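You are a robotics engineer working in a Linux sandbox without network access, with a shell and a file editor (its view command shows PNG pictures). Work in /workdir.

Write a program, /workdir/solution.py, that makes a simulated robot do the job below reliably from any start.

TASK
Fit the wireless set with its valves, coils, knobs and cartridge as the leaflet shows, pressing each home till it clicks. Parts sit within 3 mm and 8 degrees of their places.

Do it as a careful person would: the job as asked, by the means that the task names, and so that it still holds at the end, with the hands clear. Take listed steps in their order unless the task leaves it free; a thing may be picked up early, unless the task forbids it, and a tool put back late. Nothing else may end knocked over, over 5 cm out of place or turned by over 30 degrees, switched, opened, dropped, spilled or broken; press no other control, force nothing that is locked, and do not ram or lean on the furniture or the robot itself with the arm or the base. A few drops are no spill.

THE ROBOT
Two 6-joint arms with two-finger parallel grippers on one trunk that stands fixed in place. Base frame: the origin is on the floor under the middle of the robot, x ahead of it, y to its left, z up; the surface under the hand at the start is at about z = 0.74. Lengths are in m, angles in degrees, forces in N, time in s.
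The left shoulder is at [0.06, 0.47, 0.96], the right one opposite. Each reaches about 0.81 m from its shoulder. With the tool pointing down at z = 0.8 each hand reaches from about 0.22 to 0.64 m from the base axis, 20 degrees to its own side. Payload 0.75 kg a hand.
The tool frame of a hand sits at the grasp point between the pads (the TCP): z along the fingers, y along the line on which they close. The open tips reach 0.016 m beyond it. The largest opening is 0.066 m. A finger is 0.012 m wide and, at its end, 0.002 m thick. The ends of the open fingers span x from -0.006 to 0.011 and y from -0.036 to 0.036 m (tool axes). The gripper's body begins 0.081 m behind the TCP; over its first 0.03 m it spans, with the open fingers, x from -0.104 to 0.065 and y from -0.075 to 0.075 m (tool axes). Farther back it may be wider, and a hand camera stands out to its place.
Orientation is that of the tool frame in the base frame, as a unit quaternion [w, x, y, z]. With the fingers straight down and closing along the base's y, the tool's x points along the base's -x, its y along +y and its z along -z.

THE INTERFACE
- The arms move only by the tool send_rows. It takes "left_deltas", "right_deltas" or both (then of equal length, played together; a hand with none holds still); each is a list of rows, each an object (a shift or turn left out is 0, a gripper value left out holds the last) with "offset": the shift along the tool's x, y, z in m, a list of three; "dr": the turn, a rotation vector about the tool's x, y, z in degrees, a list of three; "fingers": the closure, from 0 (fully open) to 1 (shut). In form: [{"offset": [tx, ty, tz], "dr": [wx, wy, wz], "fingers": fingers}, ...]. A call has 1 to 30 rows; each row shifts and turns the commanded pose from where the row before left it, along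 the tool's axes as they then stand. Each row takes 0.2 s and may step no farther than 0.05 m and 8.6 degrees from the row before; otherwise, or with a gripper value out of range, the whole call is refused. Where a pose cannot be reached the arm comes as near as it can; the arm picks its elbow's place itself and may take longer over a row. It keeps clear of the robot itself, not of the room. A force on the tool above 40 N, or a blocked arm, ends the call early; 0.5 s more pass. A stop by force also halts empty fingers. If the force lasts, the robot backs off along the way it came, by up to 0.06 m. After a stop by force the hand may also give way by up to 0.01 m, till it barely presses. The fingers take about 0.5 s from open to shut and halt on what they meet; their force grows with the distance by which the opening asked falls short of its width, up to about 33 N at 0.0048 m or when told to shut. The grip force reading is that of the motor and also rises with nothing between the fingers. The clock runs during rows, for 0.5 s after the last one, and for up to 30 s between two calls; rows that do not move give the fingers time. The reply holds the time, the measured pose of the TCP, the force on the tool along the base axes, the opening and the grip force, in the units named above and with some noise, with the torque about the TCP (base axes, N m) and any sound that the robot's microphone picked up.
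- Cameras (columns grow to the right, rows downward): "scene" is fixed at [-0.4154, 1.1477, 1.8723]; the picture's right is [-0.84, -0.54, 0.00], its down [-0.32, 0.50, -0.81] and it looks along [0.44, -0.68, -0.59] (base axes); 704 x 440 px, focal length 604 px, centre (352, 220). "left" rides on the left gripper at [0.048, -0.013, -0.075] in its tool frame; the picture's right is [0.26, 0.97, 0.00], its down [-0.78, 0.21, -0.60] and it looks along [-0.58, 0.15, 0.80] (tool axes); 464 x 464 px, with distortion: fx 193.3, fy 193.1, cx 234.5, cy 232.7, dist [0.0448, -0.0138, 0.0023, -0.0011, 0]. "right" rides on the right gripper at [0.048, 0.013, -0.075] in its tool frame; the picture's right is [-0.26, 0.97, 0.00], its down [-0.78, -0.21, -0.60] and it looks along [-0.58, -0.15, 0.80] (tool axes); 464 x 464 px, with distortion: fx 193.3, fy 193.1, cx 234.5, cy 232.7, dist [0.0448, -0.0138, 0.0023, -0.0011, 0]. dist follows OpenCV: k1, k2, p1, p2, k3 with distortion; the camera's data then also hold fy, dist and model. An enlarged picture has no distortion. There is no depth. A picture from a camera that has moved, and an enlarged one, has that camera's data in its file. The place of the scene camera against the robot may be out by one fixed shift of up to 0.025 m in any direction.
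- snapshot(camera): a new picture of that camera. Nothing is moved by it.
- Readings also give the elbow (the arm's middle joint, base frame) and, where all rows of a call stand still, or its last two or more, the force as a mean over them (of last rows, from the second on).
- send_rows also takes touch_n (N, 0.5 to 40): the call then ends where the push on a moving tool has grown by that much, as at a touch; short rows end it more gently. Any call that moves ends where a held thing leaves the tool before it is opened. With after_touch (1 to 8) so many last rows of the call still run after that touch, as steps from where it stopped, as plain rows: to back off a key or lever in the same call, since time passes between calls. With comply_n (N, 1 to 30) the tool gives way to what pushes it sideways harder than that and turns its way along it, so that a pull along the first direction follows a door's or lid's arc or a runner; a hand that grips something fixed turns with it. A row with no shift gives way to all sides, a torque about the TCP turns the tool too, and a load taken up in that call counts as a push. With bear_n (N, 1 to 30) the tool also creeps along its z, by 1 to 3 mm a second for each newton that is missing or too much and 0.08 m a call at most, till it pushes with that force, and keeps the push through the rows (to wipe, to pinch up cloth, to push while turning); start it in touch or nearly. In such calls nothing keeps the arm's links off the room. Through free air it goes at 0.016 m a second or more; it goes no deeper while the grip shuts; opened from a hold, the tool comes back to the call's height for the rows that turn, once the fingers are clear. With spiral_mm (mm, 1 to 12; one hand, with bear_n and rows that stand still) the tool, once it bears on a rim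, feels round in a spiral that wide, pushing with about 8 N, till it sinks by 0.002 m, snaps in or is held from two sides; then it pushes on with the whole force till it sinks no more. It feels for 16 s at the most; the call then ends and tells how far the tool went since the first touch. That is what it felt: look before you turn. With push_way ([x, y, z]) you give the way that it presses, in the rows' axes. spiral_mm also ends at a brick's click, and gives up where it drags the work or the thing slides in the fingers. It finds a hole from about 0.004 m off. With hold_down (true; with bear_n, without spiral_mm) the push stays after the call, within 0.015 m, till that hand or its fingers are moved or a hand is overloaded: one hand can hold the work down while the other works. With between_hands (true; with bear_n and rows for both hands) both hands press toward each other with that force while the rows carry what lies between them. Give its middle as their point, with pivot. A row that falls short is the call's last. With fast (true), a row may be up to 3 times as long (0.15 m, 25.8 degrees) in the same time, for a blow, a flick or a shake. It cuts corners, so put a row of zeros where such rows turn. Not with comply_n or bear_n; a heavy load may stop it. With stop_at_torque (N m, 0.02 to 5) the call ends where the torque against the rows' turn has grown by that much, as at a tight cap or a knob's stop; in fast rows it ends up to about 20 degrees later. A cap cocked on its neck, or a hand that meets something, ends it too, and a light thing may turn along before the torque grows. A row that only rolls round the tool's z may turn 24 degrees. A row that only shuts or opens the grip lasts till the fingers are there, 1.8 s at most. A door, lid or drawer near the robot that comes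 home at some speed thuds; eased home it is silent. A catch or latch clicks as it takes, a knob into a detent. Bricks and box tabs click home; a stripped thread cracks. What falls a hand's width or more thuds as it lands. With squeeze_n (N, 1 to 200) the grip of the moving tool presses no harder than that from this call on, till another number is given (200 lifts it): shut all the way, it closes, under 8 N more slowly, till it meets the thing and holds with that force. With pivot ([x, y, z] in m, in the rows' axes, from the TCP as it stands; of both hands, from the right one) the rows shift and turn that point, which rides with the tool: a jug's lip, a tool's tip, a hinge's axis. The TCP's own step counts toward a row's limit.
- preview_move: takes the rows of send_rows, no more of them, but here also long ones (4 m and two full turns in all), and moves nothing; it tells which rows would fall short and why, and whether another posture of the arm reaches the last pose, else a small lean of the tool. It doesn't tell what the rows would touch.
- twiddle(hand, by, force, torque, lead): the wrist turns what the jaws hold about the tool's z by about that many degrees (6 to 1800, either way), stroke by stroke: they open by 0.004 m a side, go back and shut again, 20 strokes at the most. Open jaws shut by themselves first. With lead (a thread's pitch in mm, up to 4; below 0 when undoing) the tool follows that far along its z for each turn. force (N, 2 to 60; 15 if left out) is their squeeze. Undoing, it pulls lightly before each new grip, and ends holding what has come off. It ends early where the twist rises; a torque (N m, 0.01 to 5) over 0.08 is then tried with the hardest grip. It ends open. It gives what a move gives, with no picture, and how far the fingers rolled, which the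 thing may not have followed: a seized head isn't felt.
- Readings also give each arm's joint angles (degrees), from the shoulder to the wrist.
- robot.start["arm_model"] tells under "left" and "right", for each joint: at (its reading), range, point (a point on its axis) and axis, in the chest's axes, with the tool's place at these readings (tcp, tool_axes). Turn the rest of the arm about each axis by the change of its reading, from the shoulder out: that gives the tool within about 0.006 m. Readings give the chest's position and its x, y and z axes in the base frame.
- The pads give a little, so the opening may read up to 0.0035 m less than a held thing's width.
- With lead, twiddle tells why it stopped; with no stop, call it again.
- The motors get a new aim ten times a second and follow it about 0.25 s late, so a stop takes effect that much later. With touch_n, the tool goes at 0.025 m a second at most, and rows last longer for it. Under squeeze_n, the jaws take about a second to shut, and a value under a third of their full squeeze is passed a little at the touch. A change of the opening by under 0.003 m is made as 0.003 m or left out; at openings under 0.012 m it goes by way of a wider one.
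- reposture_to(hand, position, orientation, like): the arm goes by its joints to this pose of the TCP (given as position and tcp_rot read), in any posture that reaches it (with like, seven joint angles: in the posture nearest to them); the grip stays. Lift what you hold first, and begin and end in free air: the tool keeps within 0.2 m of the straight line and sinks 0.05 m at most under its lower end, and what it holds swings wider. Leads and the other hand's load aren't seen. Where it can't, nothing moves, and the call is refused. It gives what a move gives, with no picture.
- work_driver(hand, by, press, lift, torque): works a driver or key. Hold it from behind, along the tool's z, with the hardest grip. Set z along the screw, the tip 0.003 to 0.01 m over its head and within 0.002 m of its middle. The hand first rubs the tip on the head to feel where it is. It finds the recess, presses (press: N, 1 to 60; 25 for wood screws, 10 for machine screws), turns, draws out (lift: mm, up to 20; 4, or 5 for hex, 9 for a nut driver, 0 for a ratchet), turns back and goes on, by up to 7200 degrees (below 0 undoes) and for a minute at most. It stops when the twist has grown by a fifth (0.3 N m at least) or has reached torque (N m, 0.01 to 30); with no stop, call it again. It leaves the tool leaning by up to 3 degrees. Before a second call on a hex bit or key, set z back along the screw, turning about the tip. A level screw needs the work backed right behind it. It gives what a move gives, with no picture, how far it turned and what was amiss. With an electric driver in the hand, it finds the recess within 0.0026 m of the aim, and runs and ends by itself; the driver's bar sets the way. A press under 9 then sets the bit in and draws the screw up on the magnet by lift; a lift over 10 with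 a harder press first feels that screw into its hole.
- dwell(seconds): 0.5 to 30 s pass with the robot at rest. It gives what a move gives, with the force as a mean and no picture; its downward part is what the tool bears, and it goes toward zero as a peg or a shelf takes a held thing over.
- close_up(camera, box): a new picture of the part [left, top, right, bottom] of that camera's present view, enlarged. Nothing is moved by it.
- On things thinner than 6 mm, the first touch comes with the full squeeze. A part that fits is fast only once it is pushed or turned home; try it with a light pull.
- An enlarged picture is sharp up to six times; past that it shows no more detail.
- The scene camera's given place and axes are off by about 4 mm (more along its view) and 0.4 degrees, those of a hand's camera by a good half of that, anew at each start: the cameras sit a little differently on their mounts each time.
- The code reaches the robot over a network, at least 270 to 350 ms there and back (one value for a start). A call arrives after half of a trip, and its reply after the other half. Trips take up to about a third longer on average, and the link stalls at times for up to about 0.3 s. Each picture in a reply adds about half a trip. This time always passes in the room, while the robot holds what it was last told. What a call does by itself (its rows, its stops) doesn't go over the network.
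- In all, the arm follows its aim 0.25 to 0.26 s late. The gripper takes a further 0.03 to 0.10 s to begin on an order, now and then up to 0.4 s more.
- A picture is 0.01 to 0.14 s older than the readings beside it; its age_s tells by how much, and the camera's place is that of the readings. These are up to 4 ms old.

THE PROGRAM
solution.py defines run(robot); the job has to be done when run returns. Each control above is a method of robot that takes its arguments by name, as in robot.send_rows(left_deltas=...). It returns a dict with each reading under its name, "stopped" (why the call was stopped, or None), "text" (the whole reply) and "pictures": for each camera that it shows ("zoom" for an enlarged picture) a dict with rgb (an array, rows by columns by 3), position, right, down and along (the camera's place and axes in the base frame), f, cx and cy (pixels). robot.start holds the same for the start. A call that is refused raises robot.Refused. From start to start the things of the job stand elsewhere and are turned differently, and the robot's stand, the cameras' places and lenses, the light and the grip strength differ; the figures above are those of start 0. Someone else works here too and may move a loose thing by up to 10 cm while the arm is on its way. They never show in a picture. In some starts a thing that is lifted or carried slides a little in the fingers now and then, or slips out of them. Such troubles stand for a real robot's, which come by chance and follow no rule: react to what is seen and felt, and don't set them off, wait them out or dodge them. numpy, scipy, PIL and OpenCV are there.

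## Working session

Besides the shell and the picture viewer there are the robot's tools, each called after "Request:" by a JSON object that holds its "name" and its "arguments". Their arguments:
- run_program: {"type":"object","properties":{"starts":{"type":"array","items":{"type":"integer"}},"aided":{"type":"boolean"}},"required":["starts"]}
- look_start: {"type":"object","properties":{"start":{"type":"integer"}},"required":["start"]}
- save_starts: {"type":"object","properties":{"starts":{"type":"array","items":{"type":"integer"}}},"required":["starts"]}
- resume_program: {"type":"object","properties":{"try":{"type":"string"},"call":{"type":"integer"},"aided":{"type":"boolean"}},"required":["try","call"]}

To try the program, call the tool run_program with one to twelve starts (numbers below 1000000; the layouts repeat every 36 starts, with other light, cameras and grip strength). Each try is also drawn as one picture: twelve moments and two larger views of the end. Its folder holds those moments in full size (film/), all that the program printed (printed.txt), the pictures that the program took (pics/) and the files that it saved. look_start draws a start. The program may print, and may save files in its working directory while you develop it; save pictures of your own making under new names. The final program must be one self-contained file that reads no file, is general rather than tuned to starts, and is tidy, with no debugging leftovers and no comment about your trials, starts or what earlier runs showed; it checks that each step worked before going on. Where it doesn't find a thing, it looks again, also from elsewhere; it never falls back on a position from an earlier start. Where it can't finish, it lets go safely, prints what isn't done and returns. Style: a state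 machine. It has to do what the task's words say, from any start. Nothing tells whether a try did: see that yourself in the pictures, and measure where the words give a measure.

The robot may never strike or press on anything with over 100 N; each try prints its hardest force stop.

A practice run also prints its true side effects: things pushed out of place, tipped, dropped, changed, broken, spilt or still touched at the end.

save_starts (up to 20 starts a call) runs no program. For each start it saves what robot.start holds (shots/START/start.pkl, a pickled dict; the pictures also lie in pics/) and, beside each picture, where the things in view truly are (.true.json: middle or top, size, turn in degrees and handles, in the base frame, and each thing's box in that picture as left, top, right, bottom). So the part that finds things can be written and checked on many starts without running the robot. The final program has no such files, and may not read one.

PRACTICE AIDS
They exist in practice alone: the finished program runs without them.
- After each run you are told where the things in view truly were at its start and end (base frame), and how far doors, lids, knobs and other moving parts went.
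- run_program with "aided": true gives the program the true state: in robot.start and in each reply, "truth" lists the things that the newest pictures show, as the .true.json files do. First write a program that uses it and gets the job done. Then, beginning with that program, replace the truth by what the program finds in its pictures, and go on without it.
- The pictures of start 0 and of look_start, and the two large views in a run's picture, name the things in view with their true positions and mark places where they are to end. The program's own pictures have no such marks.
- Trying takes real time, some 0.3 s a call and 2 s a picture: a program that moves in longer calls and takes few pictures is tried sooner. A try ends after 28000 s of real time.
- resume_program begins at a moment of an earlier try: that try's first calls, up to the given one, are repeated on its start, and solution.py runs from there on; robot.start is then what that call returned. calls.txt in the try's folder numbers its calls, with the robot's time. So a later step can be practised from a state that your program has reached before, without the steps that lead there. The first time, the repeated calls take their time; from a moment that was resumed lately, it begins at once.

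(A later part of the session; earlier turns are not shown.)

View /workdir/v/m.png

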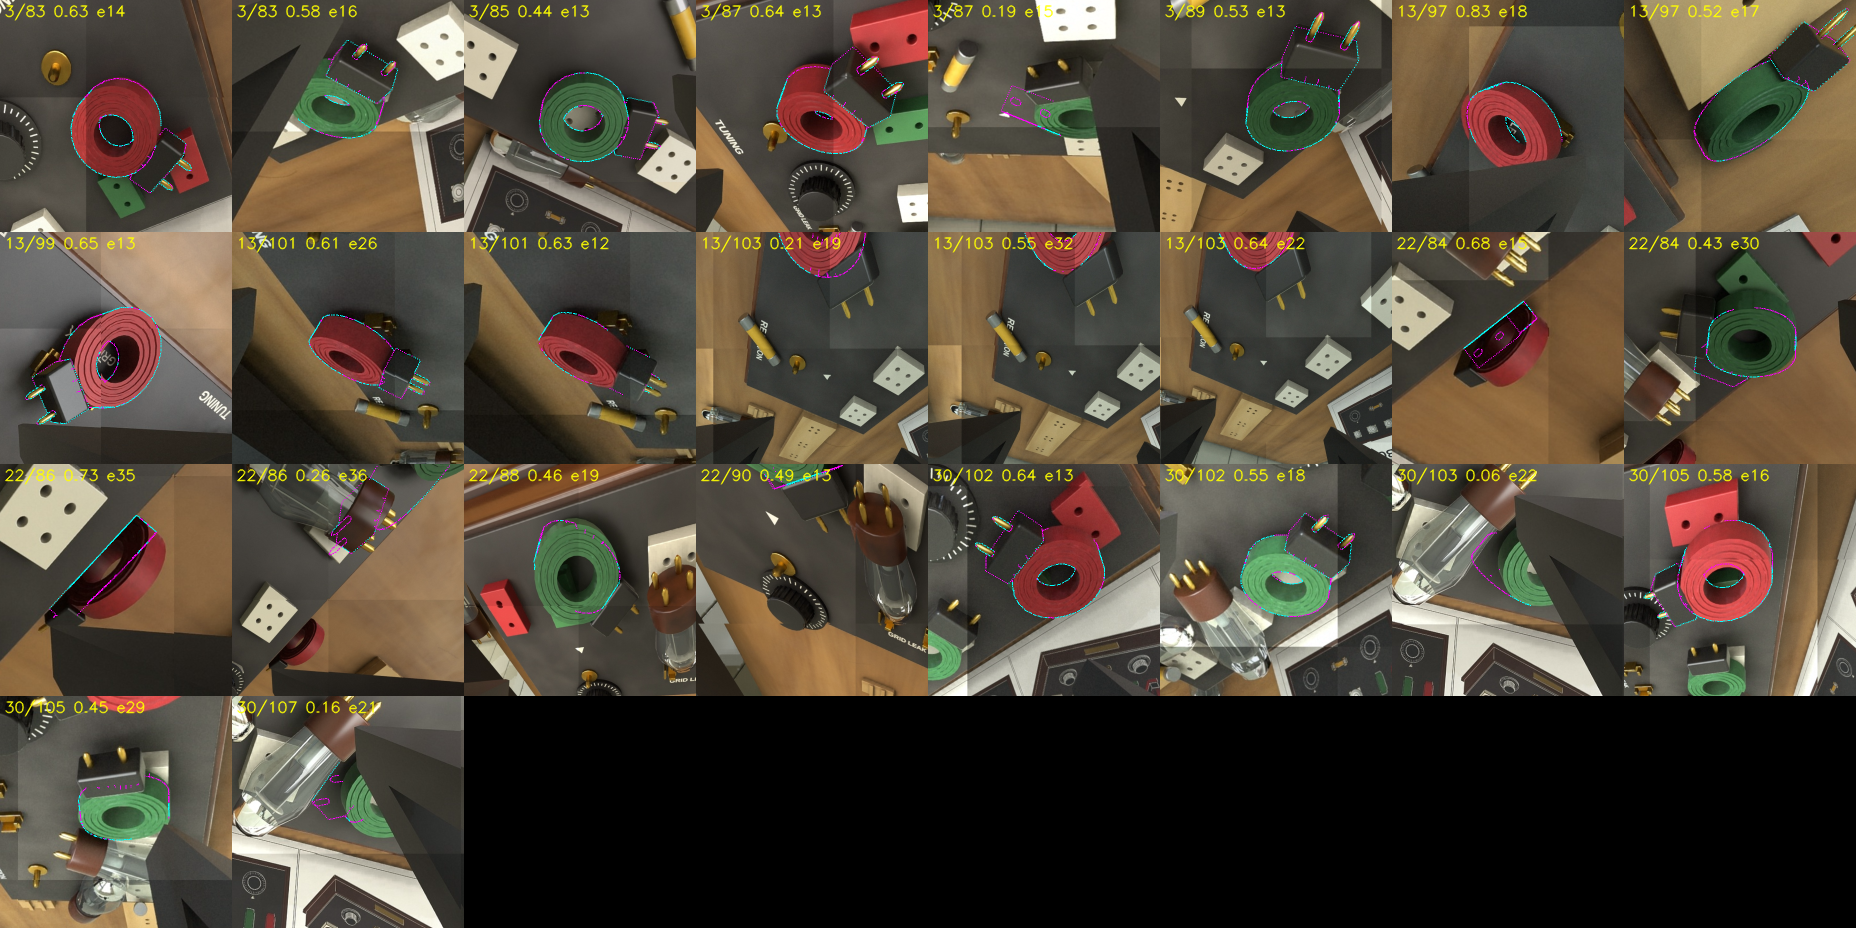

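```bash
cd /workdir && ls && wc -l src/*.py && cat build.sh
```

```text
armcal.py
ba.py
build.sh
cal3.pkl
clipcal.py
coilcal.py
devlib.py
ed.py
lay.py
mont.py
oddtest.py
ortho.py
p1.py
partcal.py
partcal2.py
pics
plantest.py
runs
setcal.py
setcal2.py
setcal3.py
setcal4.py
shots
sm.py
solution.py
src
start0
surv.py
sysid.py
t.py
t1.py
t2.py
t3.py
tr.sh
v
   133 src/a_geom.py
   296 src/b_shapes.py
   249 src/c_models.py
   241 src/d_arm.py
    54 src/dev0.py
    20 src/dev1.py
    17 src/e1.py
    30 src/e10.py
    10 src/e11.py
    21 src/e12.py
    19 src/e13.py
    23 src/e14.py
    37 src/e2.py
    10 src/e3.py
    27 src/e4.py
    16 src/e5.py
    28 src/e6.py
    11 src/e7.py
    14 src/e8.py
    18 src/e9.py
    96 src/e_find.py
   243 src/e_scene.py
   249 src/f_plan.py
   424 src/g_job.py
    27 src/kin.py
    25 src/x1.py
    25 src/x2.py
    52 src/zdev.py
  2415 total
#!/bin/bash
# build.sh [final]
cd /workdir; cat src/[a-h]_*.py > solution.py; [ "$1" = final ] || cat src/zdev.py >> solution.py; python3 -c "import ast;ast.parse(open('solution.py').read())"
```

```bash
cd /workdir && cat src/g_job.py
```

```text
# ---------------------------------------------------------------- the job

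PARKED = np.array([0, -20, 95, 0, 100, 0]) * DEG
LOOKOUTS = [(0.32, 0.08, 1.04, 0, 0), (0.47, 0.12, 1.06, 20, -25), (0.48, 0.33, 1.04, 8, 0), (0.33, 0.33, 1.03, 0, 0)]
SEARCH_POINTS = box((0.3, 0.48, 0.66), (0, -0.2, 0.2, -0.4, 0.4, -0.58), (TABLE_Z,))
SEARCH_ROUNDS, MOST_SETBACKS, ENTRY_TRIES = 3, 40, 12


class Job:
    """The state machine: each state is a method that returns the next one."""

    def __init__(self, robot):
        self.arms = [Arm(robot, "left"), Arm(robot, "right")]
        self.scene = Scene(self.arms)
        self.move = self.held = None
        self.leads, self.inspected, self.searches, self.setbacks = [], set(), 0, 0

    def run(self):
        state = self.survey
        while state:
            try:
                say('STATE', state.__name__, 't=%.0f' % self.arm.time)
                state = state()
            except Trouble as trouble:
                say('TROUBLE', trouble)
                self.arm.mishaps.append(self.arm.tool)
                self.setbacks += 1
                if self.setbacks < MOST_SETBACKS:
                    state = self.recover
                else:
                    print(f"Giving up: {trouble}.")
                    state = self.finish if self.setbacks < MOST_SETBACKS + 3 else None
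        for seat in self.scene.seats:
            if not seat.home:
                print(f"Not done: a {seat.kind.name} is not pressed home.")

    # ---- states

    def survey(self):
        """Look over the whole table with both hands' cameras."""
        for arm, goal in self.lookouts(self.arms):
            self.travel(arm, goal)
            self.scene.observe(arm)
        say('bounds', self.scene.bounds / MM, *['\n   %s %s %.2f' % (t.kind.name, t.middle / MM, t.merit) for t in self.scene.things])
        return self.plan

    def plan(self):
        """Choose the next move of the leaflet's first unfinished step."""
        scene = self.scene
        for point in self.arms[0].pops + self.arms[1].pops:
            min(scene.seats, key=lambda seat: norm(scene.place_of(seat)[:2, 3] - point[:2])).home = False
        self.arms[0].pops, self.arms[1].pops = [], []
        self.leads = [(kind, point) for kind, point in self.leads if scene.lacks(kind)]
        seats = scene.next_seats()
        if not seats:
            return self.inspect
        if any(seat.thing for seat in seats):
            return self.push_home
        things = [thing for kind in {seat.kind for seat in seats} for thing in scene.loose(kind)]
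        if self.leads or not things or not scene.calibration.places:
            return self.search
        self.move = Planner(scene, self.arms, things, seats).next_move()
        say('MOVE', self.move.thing.kind.name, self.move.arm.side, '%.1f' % self.move.cost, self.move.thing.middle / MM, 'drag %s' % (self.move.way / MM) if isinstance(self.move, Drag) else 'transfer' if self.move.spot is not None else '')
        return self.drag if isinstance(self.move, Drag) else self.approach

    def search(self):
        """Look for what is missing: first where it was last, then all over the table, each round from another side."""
        lap, index = divmod(self.searches, len(SEARCH_POINTS))
        if lap >= SEARCH_ROUNDS:
            print("Giving up: a part cannot be found.")
            return self.finish
        self.searches += not self.leads
        point = self.leads.pop()[1] if self.leads else SEARCH_POINTS[index]
        if self.face(point, lap + len(self.leads)):
            self.scene.observe(self.arm, [kind for kind in PARTS if self.scene.lacks(kind)])
        return self.plan

    def approach(self):
        """Hover over the part, make sure that it is still there, and settle on the grip."""
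        move, scene = self.move, self.scene
        grip = move.thing.T @ move.grip
        self.travel(move.arm, moved(grip, HOVER * way_up(grip)))
        self.arm.grip(move.opening)
        scene.observe(self.arm)
        if not (move.thing in scene.things and scene.confirm(self.arm, move.thing)):
            self.lose(move.thing)
            return self.plan
        self.move = Planner(scene, self.arms, [move.thing], [move.seat]).next_move(move)
        step = to_step(inverse(grip) @ move.thing.T @ self.move.grip)
        near = self.move.arm is move.arm and norm(step[:3]) < 25 * MM and norm(step[3:]) < 25 * DEG
        say('   grip', self.move.arm.side, '%.1f' % self.move.cost, 'opening %.0f' % (self.move.opening / MM), 'tilt %.0f' % (np.arccos(-(move.thing.T @ self.move.grip)[2, 2]) / DEG), near)
        self.setbacks += 0 if near else 0.5
        return self.grasp if near or self.setbacks > MOST_SETBACKS else self.approach

    def drag(self):
        """Draw a part out of a tight or far place with the fingertips."""
        arm, move, thing, scene = self.move.arm, self.move, self.move.thing, self.scene
        self.travel(arm, moved(move.touch, thing.middle + HOVER * UP))
        self.setbacks += 0.5
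        arm.grip(OPEN / 2)
        before = thing.middle
        if not scene.confirm(arm, thing):
            self.lose(thing)
        if thing not in scene.things or norm(thing.middle - before) > 15 * MM:
            return self.plan
        arm.grip(0)
        for height in (25, 12, 5, 0):
            miss = arm.steer(FINGERTIPS, apply(move.touch, FINGERTIPS) + thing.middle + height * MM * UP, free=height > 4)
        say('   on handle', miss / MM, arm.force)
        arm.draw(FINGERTIPS, move.way, 5)
        say('   drawn', arm.force)
        arm.rise(HOVER)
        thing.fix(lambda: np.eye(4), moved(thing.T, move.way))
        self.lose(thing)
        return self.plan

    def grasp(self):
        """Take the part, lift it and see how it sits in the fingers."""
        arm, move, thing = self.arm, self.move, self.move.thing
        arm.grip(move.opening)
        grip = thing.T @ move.grip
        arm.straight(moved(grip, 24 * MM * way_up(grip)))
        before = thing.middle
        if not self.scene.confirm(arm, thing) or norm(thing.middle - before) > 12 * MM:
            raise Trouble(f"the {thing.kind.name} has moved")
        grip = thing.T @ move.grip
        for height in (15 * MM, 8 * MM, 3 * MM, 0):
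            miss = arm.steer(np.zeros(3), grip[:3, 3] + height * way_up(grip), free=height > 5 * MM)
        say('at grip', mm(inverse(grip) @ arm.tool), arm.force)
        arm.grip(0)
        say('width %.1f %.1f' % (arm.width / MM, move.width / MM))
        if abs(arm.width + 1 * MM - move.width) > 4.5 * MM:
            arm.grip(move.opening)
            raise Trouble(f"the fingers missed the {thing.kind.name}")
        thing.fix(lambda: arm.tool, thing.T)
        self.held, self.searches, arm.clicked = thing, 0, False
        arm.straight(moved(arm.tool, HOVER * way_up(grip)))
        self.check_hold()
        return self.carry if move.spot is None else self.lay_down

    def carry(self):
        """Bring the part over its seat, turned in the way that suits the arm best."""
        thing, scene = self.held, self.scene
        self.move.radio = None
        goals = scene.place_of(self.move.seat) @ thing.kind.symmetry @ inverse(thing.local)
        costs = seat_costs(scene.room(without=thing), self.arm, goals, self.move.width)
        say('   seat cost %.1f' % costs.min())
        if not np.isfinite(costs.min()):
            return self.lay_down
        self.travel(self.arm, moved(goals[costs.argmin()], HOVER * UP))
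        self.check_hold()
        return self.enter

    def enter(self):
        """Set the part onto the mouth of its seat; if it rests on the rim, lift it and aim anew."""
        arm, move, thing, kind = self.arm, self.move, self.held, self.held.kind
        move.tries += 1
        if move.tries > ENTRY_TRIES:
            arm.mishaps.append(arm.tool)
            return self.lay_down
        place = self.sight_seat()
        if move.tries == 1 or norm(to_step(inverse(place) @ thing.T)[3:]) > 2 * DEG:
            arm.straight(moved(place @ inverse(thing.local), (kind.travel + 16 * MM) * UP))
            place = self.sight_seat()
        slant = arm.slant()
        for heights in ((12, 8), (5, 2, -1)):
            tip, mouth = apply(thing.local, kind.tip), apply(place, kind.tip) + kind.travel * UP + move.bias - move.drift
            for height in heights:
                miss = arm.steer(tip, mouth + height * MM * (UP + slant), free=height > 0)
                say('   h', height, miss / MM, arm.force)
            if height < 0:
                arm.press(tip, 4)
            place = self.sight_seat()
        off = apply(thing.T, kind.tip) - apply(place, kind.tip) - kind.travel * UP
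        sight = apply(thing.T, kind.tip) - (arm.tool @ arm.mount)[:3, 3]
        on_rim, in_mouth = (sight * (off[2] + depth) / sight[2] for depth in (0, kind.mouth))
        say('   ENTRY', kind.name, move.tries, off / MM, 'aside', (off - on_rim)[:2] / MM, (off - in_mouth)[:2] / MM, 'bias', move.bias / MM)
        move.landing = (off, on_rim) if abs(off[2]) < 4 * MM else (move.bias, move.bias)
        sunk = off[2] - move.bias[2] < -1.5 * MM and norm(off[:2]) < 4 * MM
        if sunk or min(norm((off - error)[:2]) for error in (on_rim, in_mouth)) < kind.catch:
            return self.press
        return self.lift_off

    def lift_off(self):
        """Take the part off the rim; the height at which it seemed to rest there tells how far its depth is misjudged."""
        move = self.move
        move.entered = False
        off, on_rim = move.landing
        move.drift += 0.35 * np.clip(off - move.bias, -2 * MM, 2 * MM) * (1, 1, 0)
        move.bias += 0.6 * (on_rim - move.bias)
        self.arm.ease_off(max(0, move.radio[2, 3] + move.seat.local[2, 3] + self.held.kind.travel - self.held.T[2, 3]) + 14 * MM)
        return self.enter

    def press(self):
        """Press the part on till it clicks, setting it upright whenever it has given way."""
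        arm, move, thing, kind = self.arm, self.move, self.held, self.held.kind
        gripped, lowest, stalls = apply(thing.local, kind.middle), kind.travel + (move.landing[0] - move.bias)[2], 0
        while stalls < 3:
            tip = apply(thing.local, kind.tip)
            arm.bear_down(tip, 25, 2 * MM)
            arm.press(tip, 1)
            place = self.sight_seat()
            height, lean = thing.T[2, 3] - place[2, 3] - move.bias[2], thing.T[:3, kind.axis] - place[:3, kind.axis]
            stalls, lowest = (stalls + 1) * (height > lowest - 0.8 * MM), min(lowest, height)
            lever = arm.tool[2, 3] - apply(arm.tool, tip)[2]
            move.entered = height < kind.travel - kind.mouth - 1.5 * MM or kind is CARTRIDGE
            say('   PRESSED height %.1f tilt %.1f slid %.1f' % (height / MM, norm(lean) / DEG, norm(apply(thing.local, kind.middle) - gripped) / MM), arm.clicked)
            if arm.clicked:
                break
            if stalls and not move.entered or lever < 0.03 and norm(lean) > 6 * DEG:
                return self.lift_off
            if norm(apply(thing.local, kind.middle) - gripped) > 4 * MM and move.entered:
                break
            if lever > 0.03 and norm(lean) > 1.2 * DEG:
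                arm.steer(np.zeros(3), arm.tool[:3, 3] - lean * lever, free=False)
        arm.press(tip, 0)
        return self.let_go

    def let_go(self):
        """Leave the part standing in its seat, and see how it stands."""
        arm, move, seat, thing = self.arm, self.move, self.move.seat, self.held
        self.scene.put(thing, seat, inverse(move.radio @ seat.local) @ thing.T)
        self.held = None
        arm.grip(move.width + 12 * MM)
        arm.straight(moved(arm.tool, HOVER * UP))
        seat.home = arm.clicked
        self.check_seat(seat, move.radio)
        return self.plan

    def push_home(self):
        """Push a part that stands in its seat home with the fingertips."""
        scene = self.scene
        seat = next(seat for seat in scene.next_seats() if seat.thing)
        arm, goal = push_pose(scene, self.arms, seat)
        self.travel(arm, moved(goal, 35 * MM * UP))
        arm.grip(seat.kind.push_width)
        arm.straight(moved(goal, 18 * MM * UP))
        seat.pushes += 1
        thing, kind, radio = seat.thing, seat.kind, self.check_seat(seat)
        top, seated_top = apply(radio @ thing.local, kind.top), apply(radio @ seat.local, kind.top)
        for height in (12, 7, 3, 0):
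            arm.steer(FINGERTIPS, top + height * MM * UP, free=height > 4)
        arm.clicked = False
        arm.bear_down(FINGERTIPS, 31, top[2] - seated_top[2] + 7 * MM)
        seat.home, height = arm.clicked, apply(arm.tool, FINGERTIPS)[2] - seated_top[2]
        say('   PUSHED height %.1f' % (height / MM), arm.clicked)
        arm.ease_off(25 * MM)
        self.check_seat(seat, radio)
        if not seat.home and (height < -6 * MM or seat.pushes > 2):
            scene.vacate(seat)
            self.setbacks += 1
            if height < -6 * MM:
                self.lose(thing)
        return self.plan

    def lay_down(self):
        """Put the part on the table, where it can be taken better."""
        arm, thing, scene = self.arm, self.held, self.scene
        goal = lay_pose(scene, self.arms, arm, thing, self.move)
        self.travel(arm, moved(goal, HOVER * way_up(goal)))
        self.check_hold()
        arm.straight(moved(goal, 18 * MM * way_up(goal)))
        for height in range(12, -12, -2):
            miss = arm.steer(np.zeros(3), goal[:3, 3] + height * MM * UP, free=height > 7)
            say('   lay', height, miss / MM, arm.force)
            if height < 7 and miss[2] > 2.5 * MM:
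                break
        arm.grip(self.move.width + 16 * MM)
        self.held = None
        thing.fix(lambda: np.eye(4), thing.T)
        arm.straight(moved(arm.tool, HOVER * way_up(goal)))
        self.setbacks += 0.5
        if not scene.confirm(arm, thing):
            self.lose(thing)
        return self.plan

    def inspect(self):
        """Look once more at every seat."""
        for seat in self.scene.seats:
            if seat not in self.inspected:
                self.inspected.add(seat)
                if self.face(self.scene.place_of(seat)[:3, 3], 0):
                    self.check_seat(seat)
        return self.plan if self.scene.next_seats() else self.finish

    def recover(self):
        """Get clear after a setback, and go on with what the hand still holds."""
        arm, move = self.arm, self.move
        if self.held and (move.entered or arm.clicked and move.radio is not None):
            return self.let_go
        if self.held and arm.width < move.width - 7 * MM:
            self.lose(self.held)
            self.held = None
        if not self.held:
            arm.grip(min(arm.width + 12 * MM, OPEN))
        arm.rise(HOVER if self.scene.room(without=self.held).clearance(arm, arm.q[None], arm.width)[0] < 0.04 else 0)
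        if not self.scene.calibration.places:
            return self.survey
        if self.scene.doubted:
            return self.relocate
        if not self.held:
            return self.plan
        move.setbacks += 1
        return self.carry if move.spot is None and move.setbacks < 3 else self.lay_down

    def relocate(self):
        """Look for the set from higher up."""
        self.scene.doubted = False
        for arm, goal in self.lookouts([self.arm] if self.held else self.arms):
            self.travel(arm, goal)
            if self.scene.sight_set(arm.look()):
                break
        return self.recover

    def finish(self):
        """Leave nothing in the hands and take them clear of the work."""
        if self.held and self.setbacks <= MOST_SETBACKS + 1:
            self.lay_down()
        for arm in self.arms:
            self.park(arm)
        return None

    # ---- what the states share

    @staticmethod
    def lookouts(arms):
        """Tool poses from which these arms' cameras overlook their side of the table."""
        for arm in arms:
            side = np.sign(arm.shoulder[1])
            for x, y, z, tilt, yaw in LOOKOUTS:
                y = side * y - (0.06 if y > 0.2 else 0.03) * (side < 0)
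                yield arm, pose(leaning(tilt, turns(2, side * yaw)), (x, y, z))

    def park(self, arm):
        if np.abs(arm.q - PARKED).max() > 10 * DEG:
            arm.glide(self.scene.room().route(arm, PARKED, arm.width))

    def travel(self, arm, goal):
        """Move one arm to a tool pose, with the other one out of the way."""
        if arm is not self.arm or not self.scene.things:
            self.arm = self.arms[arm is self.arms[0]]
            self.park(self.arm)
        self.arm, load = arm, np.zeros((0, 4))
        if self.held:
            load = np.c_[apply(self.held.local, self.held.kind.balls[:, :3]), self.held.kind.balls[:, 3]]
        arm.glide(self.scene.room(without=self.held).route(arm, arm.joints_for(goal), arm.width, load))
        say('   arrived', (arm.tool[:3, 3] - goal[:3, 3]) / MM)

    def face(self, point, variant):
        """Point a camera at a place, if any arm can."""
        arm, goal = lookout(self.scene, self.arms, point, variant)
        if arm:
            self.travel(arm, goal)
            arm.grip(OPEN)
        return arm is not None

    def lose(self, thing):
        """Forget where a part is, and note where to look for it first."""
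        self.leads = [(thing.kind, thing.middle * (1, 1, 0) + TABLE_Z * UP)] * 3
        self.scene.things = [other for other in self.scene.things if other is not thing]

    def check_hold(self):
        """Measure how the part sits in the fingers."""
        arm, thing, kind = self.arm, self.held, self.held.kind
        if arm.width < self.move.width - 7 * MM:
            raise Trouble(f"the {kind.name} slipped out")
        view = arm.look(thing.middle, 1.2 * kind.size + 0.02)
        others, frame = self.scene.others(view, thing), pose(arm.tool[:3, :3], thing.middle)
        fit = match([view], kind, thing.T, (4, 2.5, 4, 3, 7, 3), others, frame, kind is KNOB)
        if merit(fit) < 0.55:
            fit = max(fit, match([view], kind, thing.T, (9, 3, 9, 8, 20, 8), others, frame, kind is KNOB), key=merit)
        say('held', view.n, mm(inverse(frame) @ fit.T @ inverse(thing.T) @ frame), 'merit %.2f' % merit(fit))
        overlay('held', view, [(kind.shape, fit.T, others)])
        if merit(fit) > 0.3:
            thing.fix(thing.base, fit.T)

    def sight_seat(self):
        """The seat's pose as the camera shows it now, turned to suit the held part, which is measured too."""
        arm, thing, seat, scene = self.arm, self.held, self.move.seat, self.scene
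        kind = thing.kind
        if arm.width < self.move.width - 7 * MM:
            raise Trouble(f"the {kind.name} slipped out")
        views, radio = scene.sight_round(arm, apply(scene.place_of(seat), kind.tip) + 0.02 * UP, 0.1, self.move.radio)
        self.move.radio = radio
        others = scene.others(views[0], thing, radio)
        spread = np.r_[np.array([3, 2, 3]) * MM, np.array([3, 5, 3]) * DEG]
        fit = Fit(views, kind.shape, thing.T, spread, others, 2 * MM, pose(arm.tool[:3, :3], thing.middle))
        pins, in_sight = fit.support_of(range(4))
        if kind is VALVE and (pins < 0.3 or in_sight < 8) and thing.T[2, 3] > (radio @ seat.local)[2, 3] + kind.travel + 4 * MM:
            fit = match(views, kind, fit.T, (2, 2, 2, 2, 2, 2), others)
            say('   respun %.2f %d' % (pins, in_sight), mm(inverse(thing.T) @ fit.T), fit.support_of(range(4)))
        if fit.support < 0.5:
            self.check_hold()
        else:
            thing.fix(thing.base, fit.T)
        for v in views:
            overlay('seat', v, [(kind.shape, thing.T, others), (RADIO.shape, radio, scene.others(v, RADIO))])
        places = radio @ seat.local @ kind.symmetry
        place = places[np.argmax(likeness_of_turns(places, thing.T))]
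        say('   off', views[1].n, mm(inverse(place) @ thing.T), 'sup %.2f' % fit.support, 'force', arm.force)
        return place

    def check_seat(self, seat, radio=None):
        """Measure how the part stands in its seat, and give the set's pose; one that stands proud is not home."""
        scene, thing, kind = self.scene, seat.thing, seat.kind
        views, radio = scene.sight_round(self.arm, thing.middle, 1.3 * kind.size + 0.02, radio)
        others, place = scene.others(views[0], thing, radio), radio @ seat.local
        fit = match_seated(views, kind, place, others)
        if merit(fit) < 0.5:
            fit = max(fit, match(views[::-1], kind, radio @ thing.local, (1.5, 1.5, 4, 4, 4, 2), others, place), key=merit)
        off = to_step(inverse(place) @ fit.T)
        say('   CHECK', kind.name, views[1].n, mm(inverse(place) @ fit.T), 'merit %.2f' % merit(fit), 'clicked', seat.home)
        overlay('check', views[1], [(kind.shape, fit.T, others), (RADIO.shape, radio, scene.others(views[1], RADIO))])
        if merit(fit) > 0.5 and norm(off[:2]) < 3 * MM:
            scene.put(thing, seat, inverse(place) @ fit.T)
            seat.home &= off[2] < 8 * MM
        return radio


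def run(robot):
    Job(robot).run()
```

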